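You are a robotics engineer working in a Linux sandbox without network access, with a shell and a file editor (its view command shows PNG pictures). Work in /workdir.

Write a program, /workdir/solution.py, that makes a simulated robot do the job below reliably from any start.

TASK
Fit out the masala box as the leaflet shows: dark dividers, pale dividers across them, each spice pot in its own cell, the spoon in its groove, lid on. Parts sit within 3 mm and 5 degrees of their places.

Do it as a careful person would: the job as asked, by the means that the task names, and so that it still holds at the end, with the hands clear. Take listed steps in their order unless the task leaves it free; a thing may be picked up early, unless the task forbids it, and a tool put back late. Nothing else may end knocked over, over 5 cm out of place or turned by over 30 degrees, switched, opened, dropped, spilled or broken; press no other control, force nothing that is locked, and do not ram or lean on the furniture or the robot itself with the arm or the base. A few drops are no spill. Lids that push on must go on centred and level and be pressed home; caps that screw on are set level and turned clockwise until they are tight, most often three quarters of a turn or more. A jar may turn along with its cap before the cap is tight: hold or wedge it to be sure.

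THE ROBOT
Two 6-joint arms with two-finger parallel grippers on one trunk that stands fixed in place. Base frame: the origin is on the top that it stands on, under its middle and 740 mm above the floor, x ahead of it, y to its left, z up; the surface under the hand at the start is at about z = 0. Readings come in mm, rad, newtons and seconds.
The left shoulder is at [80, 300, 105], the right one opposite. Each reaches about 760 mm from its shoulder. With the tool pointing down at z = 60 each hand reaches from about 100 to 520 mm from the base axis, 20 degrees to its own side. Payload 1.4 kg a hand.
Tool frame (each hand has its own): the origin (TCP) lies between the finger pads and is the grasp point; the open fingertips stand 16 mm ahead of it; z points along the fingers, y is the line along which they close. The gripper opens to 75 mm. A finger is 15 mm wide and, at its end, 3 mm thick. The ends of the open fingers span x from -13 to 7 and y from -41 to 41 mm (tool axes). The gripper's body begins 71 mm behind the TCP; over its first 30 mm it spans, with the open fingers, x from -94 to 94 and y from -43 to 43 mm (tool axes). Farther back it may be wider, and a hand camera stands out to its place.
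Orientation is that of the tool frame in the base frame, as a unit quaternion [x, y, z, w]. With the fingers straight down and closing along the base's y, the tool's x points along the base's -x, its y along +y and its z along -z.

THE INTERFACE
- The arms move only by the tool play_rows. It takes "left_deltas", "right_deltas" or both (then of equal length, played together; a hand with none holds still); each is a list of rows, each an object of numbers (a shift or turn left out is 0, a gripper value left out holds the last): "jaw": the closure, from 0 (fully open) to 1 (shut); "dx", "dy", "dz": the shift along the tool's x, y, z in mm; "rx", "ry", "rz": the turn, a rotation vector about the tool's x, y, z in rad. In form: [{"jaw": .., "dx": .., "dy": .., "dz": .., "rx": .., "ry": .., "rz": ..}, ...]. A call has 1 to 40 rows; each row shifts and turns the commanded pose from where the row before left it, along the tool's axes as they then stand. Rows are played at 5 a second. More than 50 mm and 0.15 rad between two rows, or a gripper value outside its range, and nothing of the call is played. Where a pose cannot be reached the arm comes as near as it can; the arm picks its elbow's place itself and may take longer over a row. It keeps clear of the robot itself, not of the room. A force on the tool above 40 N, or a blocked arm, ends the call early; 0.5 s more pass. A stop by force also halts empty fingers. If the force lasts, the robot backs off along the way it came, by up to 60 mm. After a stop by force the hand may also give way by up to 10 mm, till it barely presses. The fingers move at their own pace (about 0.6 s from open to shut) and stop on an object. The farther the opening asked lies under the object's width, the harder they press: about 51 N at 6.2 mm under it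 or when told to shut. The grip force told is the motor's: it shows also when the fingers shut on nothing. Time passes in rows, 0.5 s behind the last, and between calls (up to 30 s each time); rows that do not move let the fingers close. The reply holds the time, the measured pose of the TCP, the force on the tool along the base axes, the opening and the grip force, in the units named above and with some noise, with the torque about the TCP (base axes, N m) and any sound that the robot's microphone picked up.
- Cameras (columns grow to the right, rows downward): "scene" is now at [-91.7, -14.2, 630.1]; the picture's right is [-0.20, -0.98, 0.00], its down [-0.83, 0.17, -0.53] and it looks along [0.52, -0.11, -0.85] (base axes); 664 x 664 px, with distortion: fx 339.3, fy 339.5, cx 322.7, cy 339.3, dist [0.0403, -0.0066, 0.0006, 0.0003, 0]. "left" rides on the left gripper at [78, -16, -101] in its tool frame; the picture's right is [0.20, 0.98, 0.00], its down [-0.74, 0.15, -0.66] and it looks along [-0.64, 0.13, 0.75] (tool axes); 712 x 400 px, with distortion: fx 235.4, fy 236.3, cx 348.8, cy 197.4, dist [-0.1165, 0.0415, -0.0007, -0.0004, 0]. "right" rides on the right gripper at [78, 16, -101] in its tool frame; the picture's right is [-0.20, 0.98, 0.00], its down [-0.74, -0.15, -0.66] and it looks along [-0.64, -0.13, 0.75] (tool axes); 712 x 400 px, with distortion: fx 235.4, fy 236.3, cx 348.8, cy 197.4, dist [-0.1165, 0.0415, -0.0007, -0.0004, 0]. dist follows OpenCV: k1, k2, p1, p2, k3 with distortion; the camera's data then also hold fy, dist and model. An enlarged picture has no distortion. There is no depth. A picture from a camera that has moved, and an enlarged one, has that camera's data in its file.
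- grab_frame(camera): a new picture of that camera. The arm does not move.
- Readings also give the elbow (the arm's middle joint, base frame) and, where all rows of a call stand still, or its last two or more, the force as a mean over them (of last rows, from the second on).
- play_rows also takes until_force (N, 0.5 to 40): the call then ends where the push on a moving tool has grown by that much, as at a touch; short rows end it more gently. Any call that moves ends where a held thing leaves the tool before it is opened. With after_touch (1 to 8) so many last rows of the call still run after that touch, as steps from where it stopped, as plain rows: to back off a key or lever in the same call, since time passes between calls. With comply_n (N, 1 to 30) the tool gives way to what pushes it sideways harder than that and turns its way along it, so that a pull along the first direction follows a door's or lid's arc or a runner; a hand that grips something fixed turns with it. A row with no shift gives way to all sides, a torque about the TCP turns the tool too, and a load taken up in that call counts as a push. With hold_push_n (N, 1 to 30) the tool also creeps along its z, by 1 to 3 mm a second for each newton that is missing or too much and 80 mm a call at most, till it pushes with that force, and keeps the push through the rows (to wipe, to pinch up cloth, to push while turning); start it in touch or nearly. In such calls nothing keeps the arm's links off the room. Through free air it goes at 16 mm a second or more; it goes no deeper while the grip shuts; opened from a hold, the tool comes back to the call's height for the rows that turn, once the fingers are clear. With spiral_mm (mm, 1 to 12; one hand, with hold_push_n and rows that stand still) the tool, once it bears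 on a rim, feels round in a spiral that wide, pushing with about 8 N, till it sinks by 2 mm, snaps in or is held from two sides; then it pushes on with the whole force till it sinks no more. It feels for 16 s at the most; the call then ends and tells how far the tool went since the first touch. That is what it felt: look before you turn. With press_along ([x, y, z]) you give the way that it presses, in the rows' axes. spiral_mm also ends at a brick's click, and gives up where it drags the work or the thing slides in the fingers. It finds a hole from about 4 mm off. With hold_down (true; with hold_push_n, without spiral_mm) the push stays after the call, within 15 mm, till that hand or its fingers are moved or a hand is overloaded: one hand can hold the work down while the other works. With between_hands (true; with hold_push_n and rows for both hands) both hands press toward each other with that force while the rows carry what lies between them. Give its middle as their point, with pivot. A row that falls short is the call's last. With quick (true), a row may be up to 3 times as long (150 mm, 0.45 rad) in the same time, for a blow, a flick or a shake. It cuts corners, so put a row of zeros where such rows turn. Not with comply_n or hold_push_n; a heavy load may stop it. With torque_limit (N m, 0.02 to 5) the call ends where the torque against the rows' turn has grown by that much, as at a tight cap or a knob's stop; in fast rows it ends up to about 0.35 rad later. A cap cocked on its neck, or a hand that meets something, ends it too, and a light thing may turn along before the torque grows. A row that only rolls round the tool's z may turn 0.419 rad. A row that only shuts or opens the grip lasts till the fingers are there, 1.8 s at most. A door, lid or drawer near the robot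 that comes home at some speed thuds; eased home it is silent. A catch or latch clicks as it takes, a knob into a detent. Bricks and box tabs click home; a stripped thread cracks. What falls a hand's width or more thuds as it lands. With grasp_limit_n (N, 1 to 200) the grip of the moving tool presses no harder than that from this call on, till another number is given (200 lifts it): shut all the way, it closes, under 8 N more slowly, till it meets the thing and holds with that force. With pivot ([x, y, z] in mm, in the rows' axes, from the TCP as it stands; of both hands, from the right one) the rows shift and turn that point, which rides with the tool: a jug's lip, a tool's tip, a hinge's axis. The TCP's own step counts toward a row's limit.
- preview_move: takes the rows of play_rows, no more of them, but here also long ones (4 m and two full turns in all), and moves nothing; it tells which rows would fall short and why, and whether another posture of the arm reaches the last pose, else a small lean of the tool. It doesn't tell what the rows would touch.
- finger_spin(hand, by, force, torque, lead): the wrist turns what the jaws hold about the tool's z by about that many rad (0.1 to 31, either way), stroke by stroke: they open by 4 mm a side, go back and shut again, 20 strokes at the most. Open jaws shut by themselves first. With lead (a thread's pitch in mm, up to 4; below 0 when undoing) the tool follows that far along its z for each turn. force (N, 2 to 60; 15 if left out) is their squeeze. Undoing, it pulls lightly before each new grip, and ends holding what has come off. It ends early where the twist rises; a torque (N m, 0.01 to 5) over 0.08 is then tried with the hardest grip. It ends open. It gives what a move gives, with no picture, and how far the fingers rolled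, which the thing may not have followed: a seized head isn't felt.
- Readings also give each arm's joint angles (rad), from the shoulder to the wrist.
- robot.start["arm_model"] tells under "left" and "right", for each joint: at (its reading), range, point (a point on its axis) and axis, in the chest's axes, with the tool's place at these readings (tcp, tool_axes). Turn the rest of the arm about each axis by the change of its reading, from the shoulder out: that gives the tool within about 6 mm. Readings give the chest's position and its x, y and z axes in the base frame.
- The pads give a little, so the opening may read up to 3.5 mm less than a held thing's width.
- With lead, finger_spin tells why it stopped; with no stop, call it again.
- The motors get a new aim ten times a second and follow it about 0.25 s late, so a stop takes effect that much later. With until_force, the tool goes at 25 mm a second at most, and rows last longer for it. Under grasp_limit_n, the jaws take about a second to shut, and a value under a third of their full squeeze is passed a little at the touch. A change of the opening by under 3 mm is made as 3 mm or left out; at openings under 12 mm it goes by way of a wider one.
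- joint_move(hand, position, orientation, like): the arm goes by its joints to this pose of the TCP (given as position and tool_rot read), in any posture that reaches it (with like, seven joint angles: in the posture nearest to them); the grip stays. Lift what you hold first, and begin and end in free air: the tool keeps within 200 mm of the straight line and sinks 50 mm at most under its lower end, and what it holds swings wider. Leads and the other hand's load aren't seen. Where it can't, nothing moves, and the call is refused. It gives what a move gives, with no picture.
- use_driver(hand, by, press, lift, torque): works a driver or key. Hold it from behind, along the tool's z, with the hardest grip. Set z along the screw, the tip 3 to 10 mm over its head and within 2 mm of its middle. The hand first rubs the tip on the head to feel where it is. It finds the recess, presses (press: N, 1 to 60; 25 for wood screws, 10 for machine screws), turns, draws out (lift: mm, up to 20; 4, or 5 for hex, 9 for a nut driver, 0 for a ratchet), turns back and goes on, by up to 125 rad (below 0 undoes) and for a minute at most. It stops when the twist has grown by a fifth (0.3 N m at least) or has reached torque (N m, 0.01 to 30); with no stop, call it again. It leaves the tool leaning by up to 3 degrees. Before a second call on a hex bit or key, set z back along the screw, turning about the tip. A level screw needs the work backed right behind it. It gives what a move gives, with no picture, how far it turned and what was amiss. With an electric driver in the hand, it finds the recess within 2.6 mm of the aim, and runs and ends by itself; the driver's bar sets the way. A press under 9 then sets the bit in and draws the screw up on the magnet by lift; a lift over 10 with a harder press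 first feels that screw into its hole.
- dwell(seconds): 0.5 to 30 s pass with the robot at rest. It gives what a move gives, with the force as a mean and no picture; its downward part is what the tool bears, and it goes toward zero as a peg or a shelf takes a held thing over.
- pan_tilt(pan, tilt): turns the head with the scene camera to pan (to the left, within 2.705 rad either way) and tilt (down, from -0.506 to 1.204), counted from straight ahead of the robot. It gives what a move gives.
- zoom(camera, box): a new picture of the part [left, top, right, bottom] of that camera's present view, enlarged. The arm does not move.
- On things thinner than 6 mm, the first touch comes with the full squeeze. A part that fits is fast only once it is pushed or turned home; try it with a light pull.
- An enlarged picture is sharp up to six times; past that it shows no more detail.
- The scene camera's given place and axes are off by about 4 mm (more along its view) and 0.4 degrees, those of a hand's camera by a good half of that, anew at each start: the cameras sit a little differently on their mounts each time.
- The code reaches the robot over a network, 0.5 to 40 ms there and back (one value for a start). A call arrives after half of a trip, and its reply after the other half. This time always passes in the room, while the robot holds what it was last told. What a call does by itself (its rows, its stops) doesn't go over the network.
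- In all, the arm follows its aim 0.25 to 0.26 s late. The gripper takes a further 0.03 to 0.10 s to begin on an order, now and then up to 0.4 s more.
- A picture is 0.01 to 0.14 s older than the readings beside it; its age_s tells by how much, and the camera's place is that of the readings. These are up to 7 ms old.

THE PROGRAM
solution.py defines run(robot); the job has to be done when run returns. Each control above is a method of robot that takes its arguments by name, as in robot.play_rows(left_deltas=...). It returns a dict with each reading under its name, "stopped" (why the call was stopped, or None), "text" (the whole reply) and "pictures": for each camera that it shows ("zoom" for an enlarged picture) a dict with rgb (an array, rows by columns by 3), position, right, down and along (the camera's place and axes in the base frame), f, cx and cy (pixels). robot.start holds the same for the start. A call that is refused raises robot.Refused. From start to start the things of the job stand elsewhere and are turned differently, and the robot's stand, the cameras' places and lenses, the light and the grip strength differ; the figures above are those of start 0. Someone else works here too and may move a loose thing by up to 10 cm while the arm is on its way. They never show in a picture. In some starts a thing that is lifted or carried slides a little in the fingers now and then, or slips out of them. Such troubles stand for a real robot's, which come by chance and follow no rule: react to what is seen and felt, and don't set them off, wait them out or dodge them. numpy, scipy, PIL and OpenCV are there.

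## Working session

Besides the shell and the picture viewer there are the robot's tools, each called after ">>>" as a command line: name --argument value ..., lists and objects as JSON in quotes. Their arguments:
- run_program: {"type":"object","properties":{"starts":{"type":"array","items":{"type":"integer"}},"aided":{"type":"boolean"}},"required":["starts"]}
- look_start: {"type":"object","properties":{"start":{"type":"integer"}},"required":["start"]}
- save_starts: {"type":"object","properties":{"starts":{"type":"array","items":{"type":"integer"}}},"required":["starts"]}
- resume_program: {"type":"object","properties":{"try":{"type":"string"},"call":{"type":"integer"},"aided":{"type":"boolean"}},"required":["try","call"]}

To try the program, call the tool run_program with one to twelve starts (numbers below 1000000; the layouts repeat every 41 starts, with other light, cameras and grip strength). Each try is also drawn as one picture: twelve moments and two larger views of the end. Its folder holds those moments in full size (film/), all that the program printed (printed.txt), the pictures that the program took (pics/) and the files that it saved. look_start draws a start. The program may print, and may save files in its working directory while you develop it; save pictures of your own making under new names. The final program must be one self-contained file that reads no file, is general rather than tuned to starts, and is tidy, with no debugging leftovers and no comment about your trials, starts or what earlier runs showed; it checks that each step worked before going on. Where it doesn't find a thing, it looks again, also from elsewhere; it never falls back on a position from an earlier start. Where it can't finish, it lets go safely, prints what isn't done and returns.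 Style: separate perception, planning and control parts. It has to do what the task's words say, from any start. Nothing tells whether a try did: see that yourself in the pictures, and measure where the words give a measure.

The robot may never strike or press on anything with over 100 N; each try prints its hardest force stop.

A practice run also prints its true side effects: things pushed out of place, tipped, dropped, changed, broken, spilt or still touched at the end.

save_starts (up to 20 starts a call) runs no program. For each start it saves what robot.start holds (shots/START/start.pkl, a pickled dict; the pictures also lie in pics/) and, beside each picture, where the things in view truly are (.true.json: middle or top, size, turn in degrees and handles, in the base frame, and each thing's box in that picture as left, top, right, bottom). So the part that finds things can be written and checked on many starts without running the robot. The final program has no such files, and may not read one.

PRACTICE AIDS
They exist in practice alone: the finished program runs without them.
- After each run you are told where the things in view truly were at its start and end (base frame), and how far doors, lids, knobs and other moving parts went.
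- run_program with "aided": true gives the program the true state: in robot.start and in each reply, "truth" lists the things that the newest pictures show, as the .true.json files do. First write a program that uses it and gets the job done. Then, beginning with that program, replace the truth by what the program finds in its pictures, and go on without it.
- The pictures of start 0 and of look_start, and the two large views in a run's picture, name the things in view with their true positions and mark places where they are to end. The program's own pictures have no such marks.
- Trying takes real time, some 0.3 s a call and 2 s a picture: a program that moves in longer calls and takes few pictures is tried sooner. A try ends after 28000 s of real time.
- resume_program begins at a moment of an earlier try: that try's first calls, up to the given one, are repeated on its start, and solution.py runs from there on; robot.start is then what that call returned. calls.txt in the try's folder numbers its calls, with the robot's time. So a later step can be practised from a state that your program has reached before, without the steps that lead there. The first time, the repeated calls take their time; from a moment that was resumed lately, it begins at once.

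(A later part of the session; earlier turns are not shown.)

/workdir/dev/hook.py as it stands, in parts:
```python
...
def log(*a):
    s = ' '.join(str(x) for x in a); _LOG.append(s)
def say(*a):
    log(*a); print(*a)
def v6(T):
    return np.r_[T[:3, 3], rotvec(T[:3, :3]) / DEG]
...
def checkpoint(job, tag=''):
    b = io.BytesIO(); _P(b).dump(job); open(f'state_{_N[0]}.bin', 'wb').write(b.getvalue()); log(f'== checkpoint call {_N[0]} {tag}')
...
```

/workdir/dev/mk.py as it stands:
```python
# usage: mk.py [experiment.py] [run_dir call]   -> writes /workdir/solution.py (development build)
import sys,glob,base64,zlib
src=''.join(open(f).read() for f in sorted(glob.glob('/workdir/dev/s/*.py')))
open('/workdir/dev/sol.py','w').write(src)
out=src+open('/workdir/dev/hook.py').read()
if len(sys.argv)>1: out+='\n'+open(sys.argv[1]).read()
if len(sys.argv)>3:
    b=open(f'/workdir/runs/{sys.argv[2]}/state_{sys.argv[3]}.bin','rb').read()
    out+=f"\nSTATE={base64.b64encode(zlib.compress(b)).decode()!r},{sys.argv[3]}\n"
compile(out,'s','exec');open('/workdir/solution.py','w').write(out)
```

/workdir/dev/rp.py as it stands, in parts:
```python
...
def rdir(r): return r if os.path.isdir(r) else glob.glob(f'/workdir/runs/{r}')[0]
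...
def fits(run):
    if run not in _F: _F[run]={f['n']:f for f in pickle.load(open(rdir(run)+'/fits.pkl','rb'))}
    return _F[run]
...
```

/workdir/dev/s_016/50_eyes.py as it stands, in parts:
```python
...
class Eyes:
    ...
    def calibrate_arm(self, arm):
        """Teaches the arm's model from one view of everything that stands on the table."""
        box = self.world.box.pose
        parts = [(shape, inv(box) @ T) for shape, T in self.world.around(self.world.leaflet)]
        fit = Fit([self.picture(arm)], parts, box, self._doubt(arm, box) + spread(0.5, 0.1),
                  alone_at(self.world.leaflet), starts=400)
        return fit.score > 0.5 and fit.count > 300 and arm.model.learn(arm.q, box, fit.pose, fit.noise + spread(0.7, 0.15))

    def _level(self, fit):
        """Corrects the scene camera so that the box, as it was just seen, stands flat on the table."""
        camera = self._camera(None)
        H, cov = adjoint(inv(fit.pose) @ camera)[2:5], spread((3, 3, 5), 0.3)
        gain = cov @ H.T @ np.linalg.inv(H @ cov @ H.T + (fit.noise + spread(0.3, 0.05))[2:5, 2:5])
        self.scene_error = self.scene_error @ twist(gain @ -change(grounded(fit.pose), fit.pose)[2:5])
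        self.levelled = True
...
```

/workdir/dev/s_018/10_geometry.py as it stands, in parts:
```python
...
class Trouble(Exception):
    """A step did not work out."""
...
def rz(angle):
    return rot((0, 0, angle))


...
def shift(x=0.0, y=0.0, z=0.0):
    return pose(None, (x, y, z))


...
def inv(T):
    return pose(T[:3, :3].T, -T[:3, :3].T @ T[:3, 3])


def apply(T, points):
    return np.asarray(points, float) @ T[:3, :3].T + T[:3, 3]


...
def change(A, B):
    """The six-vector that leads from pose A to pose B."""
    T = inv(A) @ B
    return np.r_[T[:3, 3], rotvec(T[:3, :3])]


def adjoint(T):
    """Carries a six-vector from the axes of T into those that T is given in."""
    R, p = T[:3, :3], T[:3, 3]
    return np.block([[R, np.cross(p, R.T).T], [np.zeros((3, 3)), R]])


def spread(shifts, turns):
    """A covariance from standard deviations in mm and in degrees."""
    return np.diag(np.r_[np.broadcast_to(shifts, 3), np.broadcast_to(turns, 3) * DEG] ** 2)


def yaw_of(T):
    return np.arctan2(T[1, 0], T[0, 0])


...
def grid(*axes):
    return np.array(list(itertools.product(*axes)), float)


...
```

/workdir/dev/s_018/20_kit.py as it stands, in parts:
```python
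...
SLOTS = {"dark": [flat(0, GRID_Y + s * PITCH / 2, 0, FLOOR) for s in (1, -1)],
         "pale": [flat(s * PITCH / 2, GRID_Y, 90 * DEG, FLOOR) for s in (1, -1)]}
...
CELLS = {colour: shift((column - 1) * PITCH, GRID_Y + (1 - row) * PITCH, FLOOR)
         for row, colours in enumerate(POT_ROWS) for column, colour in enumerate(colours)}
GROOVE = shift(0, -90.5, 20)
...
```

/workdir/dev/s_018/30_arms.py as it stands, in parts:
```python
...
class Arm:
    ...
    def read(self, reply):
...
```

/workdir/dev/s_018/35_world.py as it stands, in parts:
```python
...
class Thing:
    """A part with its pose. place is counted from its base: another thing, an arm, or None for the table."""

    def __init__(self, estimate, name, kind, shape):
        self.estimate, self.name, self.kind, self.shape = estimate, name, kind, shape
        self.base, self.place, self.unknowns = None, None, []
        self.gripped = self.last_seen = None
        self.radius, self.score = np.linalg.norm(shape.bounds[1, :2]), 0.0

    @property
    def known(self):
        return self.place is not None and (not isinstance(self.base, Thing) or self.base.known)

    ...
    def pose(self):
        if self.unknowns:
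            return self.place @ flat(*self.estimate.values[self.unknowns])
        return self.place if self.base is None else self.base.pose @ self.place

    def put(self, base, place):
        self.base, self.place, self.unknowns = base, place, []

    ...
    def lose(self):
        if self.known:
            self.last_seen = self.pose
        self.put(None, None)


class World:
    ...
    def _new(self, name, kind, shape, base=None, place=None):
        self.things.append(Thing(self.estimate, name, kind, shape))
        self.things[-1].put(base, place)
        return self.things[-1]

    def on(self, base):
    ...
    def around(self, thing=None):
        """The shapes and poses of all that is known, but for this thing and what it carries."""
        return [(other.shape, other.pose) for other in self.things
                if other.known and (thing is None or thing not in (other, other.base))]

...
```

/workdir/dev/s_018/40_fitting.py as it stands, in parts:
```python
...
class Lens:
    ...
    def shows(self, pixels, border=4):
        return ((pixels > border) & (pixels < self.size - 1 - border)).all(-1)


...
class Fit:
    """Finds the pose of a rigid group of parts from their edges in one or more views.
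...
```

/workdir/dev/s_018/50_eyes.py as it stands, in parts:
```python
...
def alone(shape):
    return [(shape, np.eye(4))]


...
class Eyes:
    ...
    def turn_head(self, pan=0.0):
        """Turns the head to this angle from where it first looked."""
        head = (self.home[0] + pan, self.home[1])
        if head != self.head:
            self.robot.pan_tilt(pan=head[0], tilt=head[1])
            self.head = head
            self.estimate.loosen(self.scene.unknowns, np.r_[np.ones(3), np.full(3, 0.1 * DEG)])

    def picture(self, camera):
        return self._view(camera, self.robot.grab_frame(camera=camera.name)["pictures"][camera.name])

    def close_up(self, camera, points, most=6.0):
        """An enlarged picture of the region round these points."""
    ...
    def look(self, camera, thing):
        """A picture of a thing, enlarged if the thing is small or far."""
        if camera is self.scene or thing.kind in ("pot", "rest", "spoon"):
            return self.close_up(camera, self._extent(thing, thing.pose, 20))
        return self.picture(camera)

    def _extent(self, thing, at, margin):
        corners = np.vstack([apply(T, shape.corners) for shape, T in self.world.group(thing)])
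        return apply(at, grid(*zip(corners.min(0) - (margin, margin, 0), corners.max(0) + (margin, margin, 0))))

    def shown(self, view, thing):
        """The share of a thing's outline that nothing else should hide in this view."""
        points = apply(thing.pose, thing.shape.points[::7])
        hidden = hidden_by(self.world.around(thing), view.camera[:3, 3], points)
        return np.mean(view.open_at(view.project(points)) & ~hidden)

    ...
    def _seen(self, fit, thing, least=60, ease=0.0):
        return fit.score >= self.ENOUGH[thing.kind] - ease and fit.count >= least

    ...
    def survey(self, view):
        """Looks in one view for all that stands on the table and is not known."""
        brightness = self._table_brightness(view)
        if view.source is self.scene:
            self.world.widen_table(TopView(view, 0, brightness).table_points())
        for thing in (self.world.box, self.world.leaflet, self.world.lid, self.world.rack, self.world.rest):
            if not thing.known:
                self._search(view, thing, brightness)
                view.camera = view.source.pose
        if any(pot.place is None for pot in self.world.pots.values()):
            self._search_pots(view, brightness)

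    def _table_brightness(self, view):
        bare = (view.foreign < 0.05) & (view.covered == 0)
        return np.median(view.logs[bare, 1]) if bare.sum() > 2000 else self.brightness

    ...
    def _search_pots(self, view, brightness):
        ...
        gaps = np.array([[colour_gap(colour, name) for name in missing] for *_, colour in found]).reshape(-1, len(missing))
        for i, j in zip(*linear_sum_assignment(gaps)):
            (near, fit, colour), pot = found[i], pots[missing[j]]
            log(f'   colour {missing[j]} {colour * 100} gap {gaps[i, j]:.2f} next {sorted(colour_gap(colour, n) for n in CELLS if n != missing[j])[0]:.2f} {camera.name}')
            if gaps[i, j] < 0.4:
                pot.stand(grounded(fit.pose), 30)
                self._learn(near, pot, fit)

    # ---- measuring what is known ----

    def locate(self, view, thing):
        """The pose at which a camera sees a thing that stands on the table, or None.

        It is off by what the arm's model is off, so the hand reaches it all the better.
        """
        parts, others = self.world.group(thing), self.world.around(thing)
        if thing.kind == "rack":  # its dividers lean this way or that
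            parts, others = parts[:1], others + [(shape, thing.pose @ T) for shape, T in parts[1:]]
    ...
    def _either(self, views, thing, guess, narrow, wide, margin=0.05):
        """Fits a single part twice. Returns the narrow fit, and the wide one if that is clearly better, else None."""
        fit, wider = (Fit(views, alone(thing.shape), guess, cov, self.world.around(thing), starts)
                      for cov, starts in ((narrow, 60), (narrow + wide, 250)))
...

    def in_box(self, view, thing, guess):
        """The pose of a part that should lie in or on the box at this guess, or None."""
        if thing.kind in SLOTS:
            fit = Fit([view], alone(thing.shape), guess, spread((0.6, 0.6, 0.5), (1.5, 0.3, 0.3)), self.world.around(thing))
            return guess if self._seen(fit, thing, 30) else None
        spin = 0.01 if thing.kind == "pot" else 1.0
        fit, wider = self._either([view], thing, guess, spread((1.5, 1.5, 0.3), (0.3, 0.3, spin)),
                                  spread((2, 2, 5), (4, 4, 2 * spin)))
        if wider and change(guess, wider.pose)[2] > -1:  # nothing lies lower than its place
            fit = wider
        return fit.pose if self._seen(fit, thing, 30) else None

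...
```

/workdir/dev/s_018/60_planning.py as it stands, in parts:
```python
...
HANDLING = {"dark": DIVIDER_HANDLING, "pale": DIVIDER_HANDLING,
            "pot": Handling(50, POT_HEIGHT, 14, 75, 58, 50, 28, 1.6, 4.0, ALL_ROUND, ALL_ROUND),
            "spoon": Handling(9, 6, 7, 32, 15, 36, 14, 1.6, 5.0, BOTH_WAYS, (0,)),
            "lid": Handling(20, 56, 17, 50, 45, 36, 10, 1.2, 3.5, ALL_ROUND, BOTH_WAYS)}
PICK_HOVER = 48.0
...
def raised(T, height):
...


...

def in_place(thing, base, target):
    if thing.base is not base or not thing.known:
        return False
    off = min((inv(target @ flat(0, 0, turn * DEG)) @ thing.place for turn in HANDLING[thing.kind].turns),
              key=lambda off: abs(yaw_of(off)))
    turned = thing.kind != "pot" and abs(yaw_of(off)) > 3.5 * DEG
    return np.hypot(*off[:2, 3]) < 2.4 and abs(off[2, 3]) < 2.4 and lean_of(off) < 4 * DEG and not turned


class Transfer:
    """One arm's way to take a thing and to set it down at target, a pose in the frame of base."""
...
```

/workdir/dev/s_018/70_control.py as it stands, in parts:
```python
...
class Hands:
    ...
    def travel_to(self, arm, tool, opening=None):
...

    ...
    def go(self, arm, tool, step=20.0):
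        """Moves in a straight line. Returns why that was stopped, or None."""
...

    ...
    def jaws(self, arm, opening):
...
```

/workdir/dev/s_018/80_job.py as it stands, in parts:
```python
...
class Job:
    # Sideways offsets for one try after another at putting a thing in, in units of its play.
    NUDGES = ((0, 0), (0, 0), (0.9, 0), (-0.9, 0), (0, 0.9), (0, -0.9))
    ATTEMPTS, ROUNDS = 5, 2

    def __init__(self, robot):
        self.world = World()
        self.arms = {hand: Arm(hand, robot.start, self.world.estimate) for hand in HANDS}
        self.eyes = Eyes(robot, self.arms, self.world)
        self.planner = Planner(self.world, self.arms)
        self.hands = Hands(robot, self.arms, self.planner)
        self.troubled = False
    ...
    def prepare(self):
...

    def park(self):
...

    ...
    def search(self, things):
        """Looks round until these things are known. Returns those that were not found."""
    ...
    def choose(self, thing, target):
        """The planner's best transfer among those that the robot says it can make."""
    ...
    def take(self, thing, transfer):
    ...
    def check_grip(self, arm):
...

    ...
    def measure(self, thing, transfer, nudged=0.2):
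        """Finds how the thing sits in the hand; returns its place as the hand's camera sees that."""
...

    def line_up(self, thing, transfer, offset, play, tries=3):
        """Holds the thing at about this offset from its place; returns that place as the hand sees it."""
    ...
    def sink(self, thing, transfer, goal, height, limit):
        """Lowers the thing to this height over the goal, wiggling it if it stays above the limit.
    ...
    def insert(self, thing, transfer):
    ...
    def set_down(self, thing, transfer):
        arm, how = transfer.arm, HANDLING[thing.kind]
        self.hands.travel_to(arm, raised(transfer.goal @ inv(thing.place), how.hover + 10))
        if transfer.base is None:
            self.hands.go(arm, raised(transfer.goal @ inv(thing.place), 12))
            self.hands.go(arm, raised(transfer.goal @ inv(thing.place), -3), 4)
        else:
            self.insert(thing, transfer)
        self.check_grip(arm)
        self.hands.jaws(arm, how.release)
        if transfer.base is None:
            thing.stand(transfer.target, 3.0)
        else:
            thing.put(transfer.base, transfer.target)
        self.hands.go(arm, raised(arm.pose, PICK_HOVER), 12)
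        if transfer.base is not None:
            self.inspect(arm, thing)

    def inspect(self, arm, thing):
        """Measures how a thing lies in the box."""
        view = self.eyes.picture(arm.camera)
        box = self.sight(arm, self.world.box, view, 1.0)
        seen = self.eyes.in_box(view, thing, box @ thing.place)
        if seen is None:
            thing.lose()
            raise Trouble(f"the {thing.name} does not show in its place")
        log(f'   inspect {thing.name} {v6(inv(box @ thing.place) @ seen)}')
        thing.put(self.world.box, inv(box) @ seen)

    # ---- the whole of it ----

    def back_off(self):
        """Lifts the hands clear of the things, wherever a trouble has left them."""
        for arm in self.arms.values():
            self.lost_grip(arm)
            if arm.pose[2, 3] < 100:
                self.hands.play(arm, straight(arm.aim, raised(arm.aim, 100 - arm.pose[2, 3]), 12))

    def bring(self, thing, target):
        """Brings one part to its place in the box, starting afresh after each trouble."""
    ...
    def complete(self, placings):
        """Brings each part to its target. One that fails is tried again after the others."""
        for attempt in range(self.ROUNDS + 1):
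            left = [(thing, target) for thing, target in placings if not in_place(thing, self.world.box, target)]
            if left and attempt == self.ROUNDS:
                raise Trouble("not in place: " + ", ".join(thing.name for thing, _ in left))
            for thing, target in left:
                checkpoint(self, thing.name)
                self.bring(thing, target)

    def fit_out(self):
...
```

View /workdir/dev/a.png

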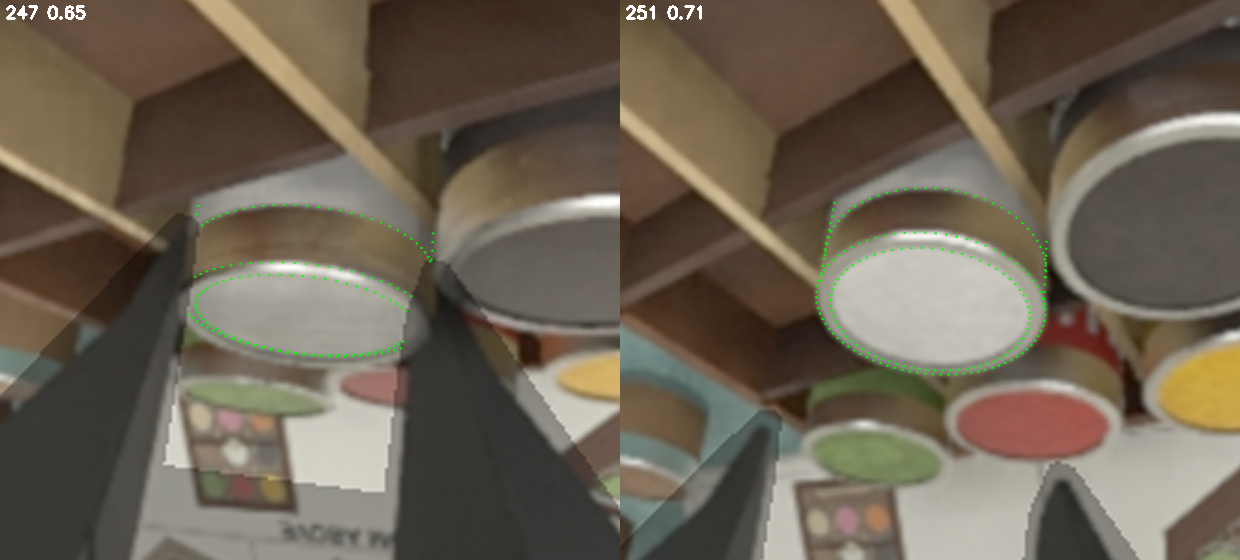

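```bash
cd /workdir/dev; cat > p1.py <<'EOF'
from rp import *
# per pot placing: errors of held and released estimates against truth, in the tool-heading frame
def placings(run):
    F=fits(run);L=open(rdir(run)+'/log.txt').read().split('\n');out=[];cur=None;import re
    for l in L:
        if l.startswith('>> insert') and 'pot' in l: cur=dict(name=l.split()[2],run=run,held=[],insp=[],box=None,tilt=int(re.search(r'tilt (\S+)',l)[1]),state='held',gr=None)
        elif cur is None: continue
        elif l.startswith('>> inspect'): cur['state']='insp'
        elif l.startswith('   fit'):
            n=int(l.split()[0][3:]);f=F[n]
            if f['name']=='POT': cur[cur['state']].append(n)
            elif f['name'].startswith('BOX'): cur.setdefault('boxes',{}).setdefault(f['call'],n)
        elif l.startswith('   inspect'): out.append(cur);cur=None
        elif l.startswith('!!'): cur=None
    return out
def err(run,p,n,T=None,Bp=None):
    F=fits(run);f=F[n];b=F[p['boxes'].get(f['call']) or p['boxes'][min(p['boxes'],key=lambda c:abs(c-f['call']))]]
    tp=[t for t in f['truth'] if t['name'].startswith(p['name'])and 'pot' in t['name']];tb=[t for t in f['truth'] if t['name']=='wooden masala box']
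    if not tp or not tb: return None,None
    T=f['pose'] if T is None else T
    rel=apply(inv(b['pose']),apply(T,(0,0,21)));Rb=rz(yaw_of(b['pose']));true=Rb.T@(np.array(tp[0]['centre'])-tb[0]['centre']+(0,0,17))
    cam=f['views'][0][1][:3,3];w=T[:3,3]-cam;H=rz(np.arctan2(w[1],w[0])).T@Rb
    return H@(rel-true),H@(true-apply(CELLS[p['name']],(0,0,21)))
if __name__=='__main__':
    P=sum((placings(r) for r in sorted(glob.glob(f'/workdir/runs/{sys.argv[1]}*'))),[]);R=[]
    for p in P:
        a,b,c=err(p['run'],p,p['held'][0]),err(p['run'],p,p['held'][-2]),err(p['run'],p,p['insp'][0])
        if all(x[0] is not None for x in(a,b,c)): R.append((p['name'],p['tilt'],np.r_[a[0],b[0],c[0],c[1][:2]]))
    E=np.array([r[2] for r in R]);np.set_printoptions(precision=2)
    print('first held | last held | inspect | final (away, side, z)');print('mean',E.mean(0));print('sd  ',E.std(0));print('max ',np.abs(E).max(0))
    np.set_printoptions(precision=1)
    for c in CELLS: e=np.array([r[2] for r in R if r[0]==c]);print(f'{c:7}',e.mean(0),e.std(0)[[0,3,6]])
    for lo,hi in((-40,4),(4,12),(12,20),(20,60)): e=np.array([r[2] for r in R if lo<r[1]<=hi]);print(lo,hi,len(e),e.mean(0),e.std(0)[[0,3,6]])
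EOF
python3 p1.py 018
```

```text
first held | last held | inspect | final (away, side, z)
mean [ 0.66  0.07  0.03  0.95 -0.05 -0.3   0.4   0.03 -0.13 -0.75  0.02]
sd   [1.32 0.76 1.61 1.13 0.66 0.72 0.67 0.63 0.14 1.04 0.91]
max  [11.59  3.   15.69  5.12  3.31  3.87  1.97  2.78  0.52  3.7   3.46]
yellow  [ 0.3 -0.2 -0.2  0.7 -0.5 -0.4  0.3 -0.2 -0.2 -0.4  0.2] [0.8 0.9 0.6]
red     [ 0.8 -0.1 -0.5  1.  -0.  -0.4  0.5 -0.1 -0.2 -0.9  0.3] [0.5 0.7 0.5]
green   [ 0.3  0.5  0.   0.6  0.3 -0.1  0.1  0.2 -0.1 -0.3 -0.2] [0.9 1.3 0.7]
black   [ 0.9 -0.1 -0.4  0.7  0.  -0.3  0.3  0.2 -0.2 -0.8 -0.2] [1.  0.9 0.8]
white   [ 0.3  0.2  0.3  1.4 -0.3 -0.6  0.4 -0.1 -0.1 -1.1  0.1] [0.9 1.7 0.8]
brown   [ 0.7  0.  -0.2  1.  -0.1 -0.3  0.4 -0.  -0.1 -0.7  0.2] [0.6 0.6 0.6]
orange  [ 1.7  0.5  1.2  1.   0.3 -0.2  0.5  0.3 -0.1 -0.7 -0.4] [3.  0.8 0.6]
pink    [ 0.4 -0.1  0.1  1.2 -0.1 -0.   0.6  0.1 -0.1 -1.   0.3] [1.  0.8 0.7]
beige   [ 0.4 -0.1  0.1  1.  -0.1 -0.3  0.6  0.1 -0.  -0.8 -0.1] [0.6 1.6 0.6]
-40 4 36 [ 0.3  0.2 -0.3  0.2  0.  -0.2 -0.   0.1 -0.2 -0.2 -0.1] [0.7 0.7 0.6]
4 12 25 [ 0.7 -0.3  0.1  1.  -0.2 -0.3  0.4 -0.3 -0.1 -0.8  0.5] [0.9 0.7 0.6]
12 20 20 [ 0.6  0.  -0.2  1.3 -0.1 -0.2  0.6 -0.1 -0.2 -1.   0. ] [0.6 0.8 0.5]
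20 60 28 [ 1.2  0.3  0.6  1.6  0.1 -0.4  0.8  0.3 -0.  -1.2 -0.2] [2.2 1.5 0.6]
```

```bash
cd /workdir/dev; cat > x/slip.py <<'EOF'
def experiment(robot):
    J = Job(robot); J.prepare(); W = J.world; n = 0
    for k in range(22):
        thing = W.spoon if k % 3 == 2 else W.dividers[k % 4]
        base, place = thing.base, thing.place
        try:
            t = J.choose(thing, GROOVE if thing is W.spoon else SLOTS[thing.kind][0]); arm = t.arm
            J.take(thing, t); n += 1
            J.hands.travel_to(arm, raised(t.goal @ inv(thing.place), 50)); J.measure(thing, t)
            back = Transfer(0, arm, t.grip, base, place)
            J.hands.travel_to(arm, raised(back.goal @ inv(thing.place), 40))
            goal = J.line_up(thing, back, shift(z=16), 1.0)
            goal = J.sink(thing, back, goal, -1, 5)
            if goal is None: say('not back'); break
            J.hands.jaws(arm, HANDLING[thing.kind].release); thing.put(base, place)
            J.hands.go(arm, raised(arm.pose, PICK_HOVER), 12)
        except Trouble as e:
            say(k, thing.name, e); J.back_off(); J.park(); J.eyes.picture(J.eyes.scene); break
    say('lifts', n)
EOF
python3 mk.py x/slip.py
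```

```text
(no output)
```

>>> run_program --starts '[1,3,8,11,13]' --aided true

```text
start 1: the program ran to its end; ended at 364 s after 394 calls; force stops 0; side effects: masala low2 is still touched; picture: runs/019_start1/film.png
truly, at the start (base frame, mm): wooden masala box middle [327.0, -53.0, 17.0], turned -89.0 degrees; dark divider middle [414.0, 191.0, 19.0], turned -13.0 degrees; pale divider middle [401.0, 136.0, 19.0], turned -13.0 degrees; dark divider middle [407.0, 164.0, 19.0], turned -13.0 degrees; pale divider middle [395.0, 109.0, 19.0], turned -13.0 degrees; yellow turmeric pot middle [100.0, -148.0, 21.0], turned -101.0 degrees; red chilli pot middle [469.0, 402.0, 21.0], turned -67.0 degrees; green cardamom pot middle [221.0, -394.0, 21.0], turned -97.0 degrees; black mustard pot middle [142.0, 70.0, 21.0], turned -172.0 degrees; white salt pot middle [306.0, 318.0, 21.0], turned 24.0 degrees; brown cumin pot middle [218.0, -488.0, 21.0], turned 103.0 degrees; orange mace pot middle [229.0, 464.0, 21.0], turned -94.0 degrees; pink rose petal pot middle [199.0, 154.0, 21.0], turned 26.0 degrees; beige sesame pot middle [548.0, 279.0, 21.0], turned 4.0 degrees; little wooden spice spoon middle [166.0, -69.0, 16.0], turned -83.0 degrees; glazed masala box lid middle [390.0, -327.0, 28.0], turned 4.0 degrees
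truly, at the end (base frame, mm): wooden masala box middle [327.0, -53.0, 17.0], turned -89.0 degrees; dark divider middle [417.0, 194.0, 19.0], turned -14.0 degrees; pale divider middle [406.0, 139.0, 19.0], turned -14.0 degrees; dark divider middle [413.0, 162.0, 28.0], turned -14.0 degrees; pale divider middle [398.0, 112.0, 19.0], turned -14.0 degrees; yellow turmeric pot middle [100.0, -148.0, 21.0], turned -101.0 degrees; red chilli pot middle [469.0, 402.0, 21.0], turned -67.0 degrees; green cardamom pot middle [221.0, -394.0, 21.0], turned -97.0 degrees; black mustard pot middle [142.0, 70.0, 21.0], turned -172.0 degrees; white salt pot middle [306.0, 318.0, 21.0], turned 24.0 degrees; brown cumin pot middle [218.0, -488.0, 21.0], turned 103.0 degrees; pink rose petal pot middle [199.0, 154.0, 21.0], turned 26.0 degrees; beige sesame pot middle [548.0, 279.0, 21.0], turned 4.0 degrees; little wooden spice spoon middle [166.0, -68.0, 16.0], turned -83.0 degrees; glazed masala box lid middle [390.0, -327.0, 28.0], turned 4.0 degrees; divider rest middle [408.0, 153.0, 8.0], turned -104.0 degrees
not back
lifts 10
calls 394 real 500s

start 3: the program ran to its end; ended at 32 s after 48 calls; force stops 0; side effects: none; picture: runs/019_start3/film.png
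truly, at the start (base frame, mm): wooden masala box middle [413.0, -97.0, 17.0], turned -98.0 degrees; dark divider middle [425.0, 131.0, 19.0], turned -2.0 degrees; pale divider middle [423.0, 75.0, 19.0], turned -2.0 degrees; dark divider middle [424.0, 103.0, 19.0], turned -2.0 degrees; pale divider middle [422.0, 47.0, 19.0], turned -2.0 degrees; yellow turmeric pot middle [470.0, -281.0, 21.0], turned -48.0 degrees; red chilli pot middle [281.0, 312.0, 21.0], turned 152.0 degrees; green cardamom pot middle [168.0, -536.0, 21.0], turned 52.0 degrees; black mustard pot middle [139.0, 197.0, 21.0], turned 134.0 degrees; white salt pot middle [489.0, 309.0, 21.0], turned 30.0 degrees; brown cumin pot middle [214.0, -350.0, 21.0], turned 68.0 degrees; orange mace pot middle [200.0, 11.0, 21.0], turned -56.0 degrees; pink rose petal pot middle [257.0, 178.0, 21.0], turned -66.0 degrees; beige sesame pot middle [412.0, 220.0, 21.0], turned 169.0 degrees; little wooden spice spoon middle [182.0, -141.0, 16.0], turned -101.0 degrees; glazed masala box lid middle [413.0, -486.0, 28.0], turned -105.0 degrees
truly, at the end (base frame, mm): wooden masala box middle [413.0, -97.0, 17.0], turned -98.0 degrees; dark divider middle [425.0, 131.0, 19.0], turned -2.0 degrees; pale divider middle [423.0, 75.0, 19.0], turned -2.0 degrees; dark divider middle [424.0, 103.0, 19.0], turned -2.0 degrees; pale divider middle [422.0, 47.0, 19.0], turned -2.0 degrees; yellow turmeric pot middle [470.0, -281.0, 21.0], turned -48.0 degrees; red chilli pot middle [281.0, 312.0, 21.0], turned 152.0 degrees; green cardamom pot middle [168.0, -536.0, 21.0], turned 52.0 degrees; black mustard pot middle [139.0, 197.0, 21.0], turned 134.0 degrees; white salt pot middle [489.0, 309.0, 21.0], turned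 30.0 degrees; brown cumin pot middle [214.0, -350.0, 21.0], turned 68.0 degrees; orange mace pot middle [200.0, 11.0, 21.0], turned -56.0 degrees; pink rose petal pot middle [257.0, 178.0, 21.0], turned -66.0 degrees; beige sesame pot middle [412.0, 220.0, 21.0], turned 169.0 degrees; little wooden spice spoon middle [182.0, -141.0, 16.0], turned -101.0 degrees; glazed masala box lid middle [413.0, -486.0, 28.0], turned -105.0 degrees
0 dark divider no arm can bring the dark divider to its place
lifts 0
calls 48 real 70s

start 8: the program ran to its end; ended at 72 s after 81 calls; force stops 0; side effects: masala low1 is still touched; picture: runs/019_start8/film.png
truly, at the start (base frame, mm): wooden masala box middle [428.0, -52.0, 17.0], turned -93.0 degrees; dark divider middle [429.0, 161.0, 19.0], turned -2.0 degrees; pale divider middle [427.0, 105.0, 19.0], turned -2.0 degrees; dark divider middle [428.0, 133.0, 19.0], turned -2.0 degrees; pale divider middle [426.0, 77.0, 19.0], turned -2.0 degrees; yellow turmeric pot middle [250.0, -260.0, 21.0], turned 113.0 degrees; red chilli pot middle [526.0, 243.0, 21.0], turned 79.0 degrees; green cardamom pot middle [231.0, -383.0, 21.0], turned -96.0 degrees; black mustard pot middle [269.0, 420.0, 21.0], turned -159.0 degrees; white salt pot middle [408.0, 385.0, 21.0], turned 4.0 degrees; brown cumin pot middle [149.0, -192.0, 21.0], turned -122.0 degrees; orange mace pot middle [417.0, 217.0, 21.0], turned -2.0 degrees; pink rose petal pot middle [125.0, 99.0, 21.0], turned -112.0 degrees; beige sesame pot middle [269.0, 126.0, 21.0], turned 12.0 degrees; little wooden spice spoon middle [247.0, -96.0, 16.0], turned -124.0 degrees; glazed masala box lid middle [405.0, -294.0, 28.0], turned -4.0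 degrees
truly, at the end (base frame, mm): wooden masala box middle [428.0, -52.0, 17.0], turned -93.0 degrees; dark divider middle [438.0, 158.0, 26.0], turned -2.0 degrees; pale divider middle [433.0, 103.0, 19.0], turned -2.0 degrees; dark divider middle [434.0, 131.0, 19.0], turned -2.0 degrees; pale divider middle [432.0, 75.0, 19.0], turned -2.0 degrees; yellow turmeric pot middle [250.0, -260.0, 21.0], turned 113.0 degrees; red chilli pot middle [526.0, 243.0, 21.0], turned 79.0 degrees; green cardamom pot middle [231.0, -383.0, 21.0], turned -96.0 degrees; black mustard pot middle [269.0, 420.0, 21.0], turned -159.0 degrees; white salt pot middle [408.0, 385.0, 21.0], turned 4.0 degrees; brown cumin pot middle [149.0, -192.0, 21.0], turned -122.0 degrees; orange mace pot middle [417.0, 217.0, 21.0], turned -2.0 degrees; pink rose petal pot middle [125.0, 99.0, 21.0], turned -112.0 degrees; beige sesame pot middle [269.0, 126.0, 21.0], turned 12.0 degrees; little wooden spice spoon middle [247.0, -96.0, 16.0], turned -124.0 degrees; glazed masala box lid middle [405.0, -294.0, 28.0], turned -4.0 degrees
not back
lifts 1
calls 81 real 125s

start 11: the program ran to its end; ended at 179 s after 216 calls; force stops 0; side effects: masala high2 is still touched; picture: runs/019_start11/film.png
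truly, at the start (base frame, mm): wooden masala box middle [374.0, -262.0, 17.0], turned -93.0 degrees; dark divider middle [359.0, -7.0, 19.0], turned -6.0 degrees; pale divider middle [353.0, -63.0, 19.0], turned -6.0 degrees; dark divider middle [356.0, -35.0, 19.0], turned -6.0 degrees; pale divider middle [350.0, -91.0, 19.0], turned -6.0 degrees; red chilli pot middle [138.0, 154.0, 21.0], turned -171.0 degrees; green cardamom pot middle [179.0, -534.0, 21.0], turned -65.0 degrees; black mustard pot middle [183.0, 47.0, 21.0], turned 99.0 degrees; white salt pot middle [136.0, -46.0, 21.0], turned -64.0 degrees; brown cumin pot middle [151.0, -176.0, 21.0], turned 2.0 degrees; orange mace pot middle [327.0, 92.0, 21.0], turned -73.0 degrees; pink rose petal pot middle [600.0, 87.0, 21.0], turned 43.0 degrees; beige sesame pot middle [498.0, 99.0, 21.0], turned -129.0 degrees; little wooden spice spoon middle [217.0, -263.0, 16.0], turned -99.0 degrees; glazed masala box lid middle [423.0, -539.0, 28.0], turned 8.0 degrees; little spoon rest middle [217.0, -263.0, 6.0], turned -99.0 degrees
truly, at the end (base frame, mm): wooden masala box middle [374.0, -262.0, 17.0], turned -93.0 degrees; dark divider middle [358.0, -11.0, 19.0], turned -5.0 degrees; pale divider middle [353.0, -67.0, 19.0], turned -5.0 degrees; dark divider middle [355.0, -39.0, 19.0], turned -5.0 degrees; pale divider middle [353.0, -93.0, 28.0], turned -5.0 degrees; yellow turmeric pot middle [144.0, -370.0, 21.0], turned -160.0 degrees; red chilli pot middle [138.0, 154.0, 21.0], turned -171.0 degrees; green cardamom pot middle [179.0, -534.0, 21.0], turned -65.0 degrees; black mustard pot middle [183.0, 47.0, 21.0], turned 99.0 degrees; white salt pot middle [136.0, -46.0, 21.0], turned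 -64.0 degrees; brown cumin pot middle [151.0, -176.0, 21.0], turned 2.0 degrees; orange mace pot middle [327.0, 92.0, 21.0], turned -73.0 degrees; pink rose petal pot middle [600.0, 87.0, 21.0], turned 43.0 degrees; beige sesame pot middle [498.0, 99.0, 21.0], turned -129.0 degrees; little wooden spice spoon middle [219.0, -263.0, 16.0], turned -100.0 degrees; glazed masala box lid middle [423.0, -539.0, 28.0], turned 8.0 degrees
not back
lifts 4
calls 216 real 292s

start 13: the program ran to its end; ended at 72 s after 84 calls; force stops 0; side effects: masala low1 is still touched; picture: runs/019_start13/film.png
truly, at the start (base frame, mm): wooden masala box middle [393.0, -168.0, 17.0], turned -91.0 degrees; dark divider middle [436.0, 96.0, 19.0], turned 3.0 degrees; pale divider middle [439.0, 40.0, 19.0], turned 3.0 degrees; dark divider middle [437.0, 68.0, 19.0], turned 3.0 degrees; pale divider middle [440.0, 12.0, 19.0], turned 3.0 degrees; yellow turmeric pot middle [214.0, -346.0, 21.0], turned -170.0 degrees; red chilli pot middle [222.0, -16.0, 21.0], turned -3.0 degrees; green cardamom pot middle [141.0, -439.0, 21.0], turned -143.0 degrees; black mustard pot middle [112.0, -164.0, 21.0], turned 8.0 degrees; white salt pot middle [153.0, 192.0, 21.0], turned 58.0 degrees; brown cumin pot middle [238.0, -463.0, 21.0], turned 52.0 degrees; orange mace pot middle [510.0, 232.0, 21.0], turned -179.0 degrees; pink rose petal pot middle [85.0, 70.0, 21.0], turned -85.0 degrees; beige sesame pot middle [218.0, 95.0, 21.0], turned -7.0 degrees; little wooden spice spoon middle [227.0, -187.0, 16.0], turned -92.0 degrees; glazed masala box lid middle [410.0, -447.0, 28.0], turned 0.0 degrees
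truly, at the end (base frame, mm): wooden masala box middle [393.0, -168.0, 17.0], turned -91.0 degrees; dark divider middle [437.0, 96.0, 29.0], turned 3.0 degrees; pale divider middle [439.0, 39.0, 19.0], turned 2.0 degrees; dark divider middle [437.0, 67.0, 19.0], turned 2.0 degrees; pale divider middle [440.0, 11.0, 19.0], turned 2.0 degrees; yellow turmeric pot middle [214.0, -346.0, 21.0], turned -170.0 degrees; red chilli pot middle [222.0, -16.0, 21.0], turned -3.0 degrees; green cardamom pot middle [141.0, -439.0, 21.0], turned -143.0 degrees; black mustard pot middle [112.0, -164.0, 21.0], turned 8.0 degrees; white salt pot middle [153.0, 192.0, 21.0], turned 58.0 degrees; brown cumin pot middle [238.0, -463.0, 21.0], turned 52.0 degrees; orange mace pot middle [510.0, 232.0, 21.0], turned -179.0 degrees; pink rose petal pot middle [85.0, 70.0, 21.0], turned -85.0 degrees; beige sesame pot middle [218.0, 95.0, 21.0], turned -7.0 degrees; little wooden spice spoon middle [227.0, -187.0, 16.0], turned -92.0 degrees; glazed masala box lid middle [410.0, -447.0, 28.0], turned 0.0 degrees
not back
lifts 1
calls 84 real 128s
```

```bash
cd /workdir/dev; cat > x/slip.py <<'EOF'
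def experiment(robot):
    J = Job(robot); J.prepare(); W = J.world; H = J.hands
    for thing, target in ((W.dividers[0], SLOTS['dark'][0]), (W.spoon, GROOVE), (W.pots['white'], CELLS['white'])):
        t = J.choose(thing, target); arm = t.arm; seat = thing.pose; n = 0
        try:
            J.take(thing, t)
            if thing.kind == 'dark': seat = seat @ shift(0, 36, -6)
            low = seat @ inv(thing.place); H.go(arm, raised(low, 48))
            for k in range(16):
                H.go(arm, raised(low, 8)); H.go(arm, raised(low, -2), 4)
                H.jaws(arm, HANDLING[thing.kind].width + 8); H.jaws(arm, 0); n += 1
                H.go(arm, raised(low, 48), 12); J.check_grip(arm)
                H.go(arm, raised(low, 70) @ shift(10, 0, 0), 3); J.check_grip(arm); H.go(arm, raised(low, 48), 6); J.check_grip(arm)
            H.go(arm, raised(low, 8)); H.go(arm, raised(low, -2), 4); H.jaws(arm, HANDLING[thing.kind].width + 12); thing.lose(); H.go(arm, raised(low, 60))
        except Trouble as e:
            say(thing.name, e); J.back_off()
        say(thing.name, 'lifts', n)
EOF
python3 mk.py x/slip.py
```

```text
(no output)
```

>>> run_program --starts '[1,11,13]' --aided true

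```text
start 1: the program ran to its end; ended at 633 s after 451 calls; force stops 0; side effects: none; picture: runs/020_start1/film.png
truly, at the start (base frame, mm): wooden masala box middle [327.0, -53.0, 17.0], turned -89.0 degrees; dark divider middle [414.0, 191.0, 19.0], turned -13.0 degrees; pale divider middle [401.0, 136.0, 19.0], turned -13.0 degrees; dark divider middle [407.0, 164.0, 19.0], turned -13.0 degrees; pale divider middle [395.0, 109.0, 19.0], turned -13.0 degrees; yellow turmeric pot middle [100.0, -148.0, 21.0], turned -101.0 degrees; red chilli pot middle [469.0, 402.0, 21.0], turned -67.0 degrees; green cardamom pot middle [221.0, -394.0, 21.0], turned -97.0 degrees; black mustard pot middle [142.0, 70.0, 21.0], turned -172.0 degrees; white salt pot middle [306.0, 318.0, 21.0], turned 24.0 degrees; brown cumin pot middle [218.0, -488.0, 21.0], turned 103.0 degrees; orange mace pot middle [229.0, 464.0, 21.0], turned -94.0 degrees; pink rose petal pot middle [199.0, 154.0, 21.0], turned 26.0 degrees; beige sesame pot middle [548.0, 279.0, 21.0], turned 4.0 degrees; little wooden spice spoon middle [166.0, -69.0, 16.0], turned -83.0 degrees; glazed masala box lid middle [390.0, -327.0, 28.0], turned 4.0 degrees
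truly, at the end (base frame, mm): wooden masala box middle [327.0, -53.0, 17.0], turned -89.0 degrees; dark divider middle [425.0, 227.0, 13.0], turned -13.0 degrees; pale divider middle [402.0, 138.0, 19.0], turned -13.0 degrees; dark divider middle [408.0, 165.0, 19.0], turned -13.0 degrees; pale divider middle [395.0, 110.0, 19.0], turned -13.0 degrees; yellow turmeric pot middle [100.0, -148.0, 21.0], turned -101.0 degrees; red chilli pot middle [469.0, 402.0, 21.0], turned -67.0 degrees; green cardamom pot middle [221.0, -394.0, 21.0], turned -97.0 degrees; black mustard pot middle [142.0, 70.0, 21.0], turned -172.0 degrees; white salt pot middle [302.0, 318.0, 21.0], turned 25.0 degrees; brown cumin pot middle [218.0, -488.0, 21.0], turned 103.0 degrees; orange mace pot middle [229.0, 464.0, 21.0], turned -94.0 degrees; pink rose petal pot middle [199.0, 154.0, 21.0], turned 26.0 degrees; beige sesame pot middle [548.0, 279.0, 21.0], turned 4.0 degrees; little wooden spice spoon middle [169.0, -67.0, 16.0], turned -83.0 degrees; glazed masala box lid middle [390.0, -327.0, 28.0], turned 4.0 degrees
dark divider lifts 16
spoon lifts 16
white pot lifts 16
calls 451 real 632s

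start 11: the program ran to its end; ended at 519 s after 402 calls; force stops 0; side effects: none; picture: runs/020_start11/film.png
truly, at the start (base frame, mm): wooden masala box middle [374.0, -262.0, 17.0], turned -93.0 degrees; dark divider middle [359.0, -7.0, 19.0], turned -6.0 degrees; pale divider middle [353.0, -63.0, 19.0], turned -6.0 degrees; dark divider middle [356.0, -35.0, 19.0], turned -6.0 degrees; pale divider middle [350.0, -91.0, 19.0], turned -6.0 degrees; red chilli pot middle [138.0, 154.0, 21.0], turned -171.0 degrees; green cardamom pot middle [179.0, -534.0, 21.0], turned -65.0 degrees; black mustard pot middle [183.0, 47.0, 21.0], turned 99.0 degrees; white salt pot middle [136.0, -46.0, 21.0], turned -64.0 degrees; brown cumin pot middle [151.0, -176.0, 21.0], turned 2.0 degrees; orange mace pot middle [327.0, 92.0, 21.0], turned -73.0 degrees; pink rose petal pot middle [600.0, 87.0, 21.0], turned 43.0 degrees; beige sesame pot middle [498.0, 99.0, 21.0], turned -129.0 degrees; little wooden spice spoon middle [217.0, -263.0, 16.0], turned -99.0 degrees; glazed masala box lid middle [423.0, -539.0, 28.0], turned 8.0 degrees; little spoon rest middle [217.0, -263.0, 6.0], turned -99.0 degrees
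truly, at the end (base frame, mm): wooden masala box middle [374.0, -262.0, 17.0], turned -93.0 degrees; dark divider middle [364.0, 31.0, 13.0], turned -5.0 degrees; pale divider middle [353.0, -64.0, 19.0], turned -6.0 degrees; dark divider middle [356.0, -36.0, 19.0], turned -6.0 degrees; pale divider middle [350.0, -92.0, 19.0], turned -6.0 degrees; yellow turmeric pot middle [144.0, -370.0, 21.0], turned -160.0 degrees; red chilli pot middle [138.0, 154.0, 21.0], turned -171.0 degrees; green cardamom pot middle [179.0, -534.0, 21.0], turned -65.0 degrees; black mustard pot middle [183.0, 47.0, 21.0], turned 99.0 degrees; white salt pot middle [120.0, -39.0, 21.0], turned -66.0 degrees; brown cumin pot middle [151.0, -176.0, 21.0], turned 2.0 degrees; orange mace pot middle [327.0, 92.0, 21.0], turned -73.0 degrees; pink rose petal pot middle [600.0, 87.0, 21.0], turned 43.0 degrees; beige sesame pot middle [498.0, 99.0, 21.0], turned -129.0 degrees; little wooden spice spoon middle [220.0, -259.0, 16.0], turned -99.0 degrees; glazed masala box lid middle [423.0, -539.0, 28.0], turned 8.0 degrees
dark divider lifts 16
spoon lifts 16
white pot the load slipped out of the right hand
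white pot lifts 6
calls 402 real 560s

start 13: the program ran to its end; ended at 428 s after 321 calls; force stops 0; side effects: none; picture: runs/020_start13/film.png
truly, at the start (base frame, mm): wooden masala box middle [393.0, -168.0, 17.0], turned -91.0 degrees; dark divider middle [436.0, 96.0, 19.0], turned 3.0 degrees; pale divider middle [439.0, 40.0, 19.0], turned 3.0 degrees; dark divider middle [437.0, 68.0, 19.0], turned 3.0 degrees; pale divider middle [440.0, 12.0, 19.0], turned 3.0 degrees; yellow turmeric pot middle [214.0, -346.0, 21.0], turned -170.0 degrees; red chilli pot middle [222.0, -16.0, 21.0], turned -3.0 degrees; green cardamom pot middle [141.0, -439.0, 21.0], turned -143.0 degrees; black mustard pot middle [112.0, -164.0, 21.0], turned 8.0 degrees; white salt pot middle [153.0, 192.0, 21.0], turned 58.0 degrees; brown cumin pot middle [238.0, -463.0, 21.0], turned 52.0 degrees; orange mace pot middle [510.0, 232.0, 21.0], turned -179.0 degrees; pink rose petal pot middle [85.0, 70.0, 21.0], turned -85.0 degrees; beige sesame pot middle [218.0, 95.0, 21.0], turned -7.0 degrees; little wooden spice spoon middle [227.0, -187.0, 16.0], turned -92.0 degrees; glazed masala box lid middle [410.0, -447.0, 28.0], turned 0.0 degrees
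truly, at the end (base frame, mm): wooden masala box middle [393.0, -168.0, 17.0], turned -91.0 degrees; dark divider middle [436.0, 95.0, 19.0], turned 3.0 degrees; pale divider middle [439.0, 40.0, 19.0], turned 3.0 degrees; dark divider middle [437.0, 68.0, 19.0], turned 3.0 degrees; pale divider middle [440.0, 12.0, 19.0], turned 3.0 degrees; yellow turmeric pot middle [214.0, -346.0, 21.0], turned -170.0 degrees; red chilli pot middle [222.0, -16.0, 21.0], turned -3.0 degrees; green cardamom pot middle [141.0, -439.0, 21.0], turned -143.0 degrees; black mustard pot middle [112.0, -164.0, 21.0], turned 8.0 degrees; white salt pot middle [155.0, 192.0, 21.0], turned 56.0 degrees; brown cumin pot middle [238.0, -463.0, 21.0], turned 52.0 degrees; orange mace pot middle [510.0, 232.0, 21.0], turned -179.0 degrees; pink rose petal pot middle [85.0, 70.0, 21.0], turned -85.0 degrees; beige sesame pot middle [218.0, 95.0, 21.0], turned -7.0 degrees; glazed masala box lid middle [410.0, -447.0, 28.0], turned 0.0 degrees; divider rest middle [438.0, 54.0, 8.0], turned -87.0 degrees
dark divider the right arm cannot reach that far
dark divider lifts 0
spoon lifts 16
white pot lifts 16
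calls 321 real 408s
```

```bash
cd /workdir/dev
python3 - <<'EOF'
import os;os.chdir('/workdir/dev')
def sub(f,*pairs):
    s=open(f).read()
    for a,b in pairs:
        assert s.count(a)==1,(f,a,s.count(a));s=s.replace(a,b)
    open(f,'w').write(s)
s=open('s/50_eyes.py').read();a=s.index('    def in_box(self')
s=s[:a]+'''    def in_base(self, view, thing, guess):
        """The pose of a part that should lie in or on another at this guess, or None."""
        if thing.kind in SLOTS:
            fit = Fit([view], alone(thing.shape), guess, spread((0.6, 0.6, 0.5), (1.5, 0.3, 0.3)), self.world.around(thing))
            return guess if self._seen(fit, thing, 30) else None
        if thing.kind != "lid" and view.source is not self.scene:
            view = self.close_up(view.source, self._extent(thing, guess, 5))
        spin = 0.01 if thing.kind == "pot" else 1.0
        fit, wider = self._either([view], thing, guess, spread((1.5, 1.5, 0.2), (0.2, 0.2, spin)),
                                  spread((2, 2, 5), (4, 4, 2 * spin)))
        if wider and change(guess, wider.pose)[2] > -1:  # nothing lies lower than its place
            fit = wider
        return fit.pose if self._seen(fit, thing, 30) else None

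    def in_hand(self, view, thing):
        """Finds how a thing sits between the fingers, also if it has slid there. Returns whether it shows."""
        arm, carry = thing.base, adjoint(inv(thing.gripped) @ shift(z=9))
        spin = spread(0, (0, 0, 1.0 if thing.kind == "lid" else 0.0))
        slide = carry @ spread((5, 0.01, 5), (0.01, 7, 0.01)) @ carry.T + 16 * spin
        guess, firm = arm.pose @ thing.gripped, spread((1.0, 0.4, 1.0), (0.7, 1.0, 0.5))
        if thing.kind in SLOTS:
            ends = apply(thing.pose, thing.shape.corners)
            near_end = ends[apply(inv(arm.pose), ends)[:, 0] > 0]
            view = self.close_up(arm.camera, np.vstack([near_end, apply(arm.pose, grid((0, 75), (-12, 12), (-10, 10)))]))
            firm = spread((0.5, 0.35, 0.4), 0.5)
        elif thing.kind == "lid":
            guess = thing.pose
        else:
            view = self.close_up(arm.camera, self._extent(thing, thing.pose, 3))
        fit, slid = self._either([view], thing, guess, carry @ firm @ carry.T + spin, slide,
                                 0.08 if thing.kind in SLOTS else 0.05)
        if not self._seen(slid or fit, thing, 30):
            return False
        thing.put(arm, inv(arm.pose) @ (slid or fit).pose)
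        if slid:
            thing.gripped = thing.place
        return True

'''
open('s/50_eyes.py','w').write(s)
sub('s/50_eyes.py',('''        if any(pot.place is None for pot in self.world.pots.values()):
            self._search_pots(view, brightness)
''','''        if any(pot.place is None for pot in self.world.pots.values()):
            self._search_pots(view, brightness)
        for thing in self.world.things:
            if thing.place is None:
                self._search_haunts(view, thing)
'''),('''    # ---- measuring what is known ----
''','''    def _search_haunts(self, view, thing):
        """Looks for a lost part where it has lain before or was about to be put."""
        for base, place in reversed(thing.haunts):
            if base.known and self.shown(view, base) > 0.5:
                near = self.look(view.source, base)
                at = self.locate(near, base)
                seen = None if at is None else self.in_base(near, thing, at @ place)
                if seen is not None:
                    thing.put(base, inv(at) @ seen)
                    return

    # ---- measuring what is known ----
'''))
sub('s/35_world.py',("        self.gripped = self.last_seen = None\n","        self.gripped, self.last_seen, self.haunts = None, None, []\n"),
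 ("        self.things[-1].put(base, place)\n        return self.things[-1]\n","        if base is not None:\n            thing.put(base, place)\n            thing.haunts.append((base, place))\n        return thing\n"),
 ("        self.things.append(Thing(self.estimate, name, kind, shape))\n","        thing = Thing(self.estimate, name, kind, shape)\n        self.things.append(thing)\n"),
 ('''    """A part with its pose. place is counted from its base: another thing, an arm, or None for the table."""''','''    """A part with its pose. place is counted from its base: another thing, an arm, or None for the table.

    haunts are the bases and places where it has lain or was about to be put.
    """'''))
sub('s/60_planning.py',("def in_place(thing, base, target):","def in_place(thing, base, target, within=2.3):"),("np.hypot(*off[:2, 3]) < 2.4 and abs(off[2, 3]) < 2.4 and","np.linalg.norm(off[:3, 3]) < within and"))
sub('s/80_job.py',("self.eyes.in_box(view","self.eyes.in_base(view"),
("""            self.insert(thing, transfer)
""","""            thing.haunts.append((transfer.base, transfer.target))
            self.insert(thing, transfer)
"""),
('''    # ---- the whole of it ----
''','''    def review(self, things):
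        """Measures from afar, with the hands out of the way, how these things lie in the box."""
        self.park()
        self.eyes.turn_head()
        view = self.eyes.look(self.eyes.scene, self.world.box)
        box = self.eyes.locate(view, self.world.box)
        for thing in things:
            if box is not None and thing.base is self.world.box:
                seen = self.eyes.in_base(view, thing, box @ thing.place)
                if seen is not None:
                    log(f'   review {thing.name} {v6(inv(box @ thing.place) @ seen)}')
                    thing.put(self.world.box, inv(box) @ seen)

    # ---- the whole of it ----
'''),
('''        for attempt in range(self.ROUNDS + 1):
            left = [(thing, target) for thing, target in placings if not in_place(thing, self.world.box, target)]
            if left and attempt == self.ROUNDS:
                raise Trouble("not in place: " + ", ".join(thing.name for thing, _ in left))
            for thing, target in left:
                checkpoint(self, thing.name)
                self.bring(thing, target)
''','''        box = self.world.box
        for _ in range(self.ROUNDS):
            left = [(thing, target) for thing, target in placings if not in_place(thing, box, target)]
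            if not left:
                return
            for thing, target in left:
                checkpoint(self, thing.name)
                self.bring(thing, target)
            self.review([thing for thing, _ in placings])
        if not all(in_place(thing, box, target, within=3.0) for thing, target in placings):
            raise Trouble("not all parts could be brought to their places")
'''),("ATTEMPTS, ROUNDS = 5, 2","ATTEMPTS, ROUNDS = 5, 3"))
EOF
python3 mk.py; cat >> hook.py <<'EOF'
EOF
```

```text
(no output)
```

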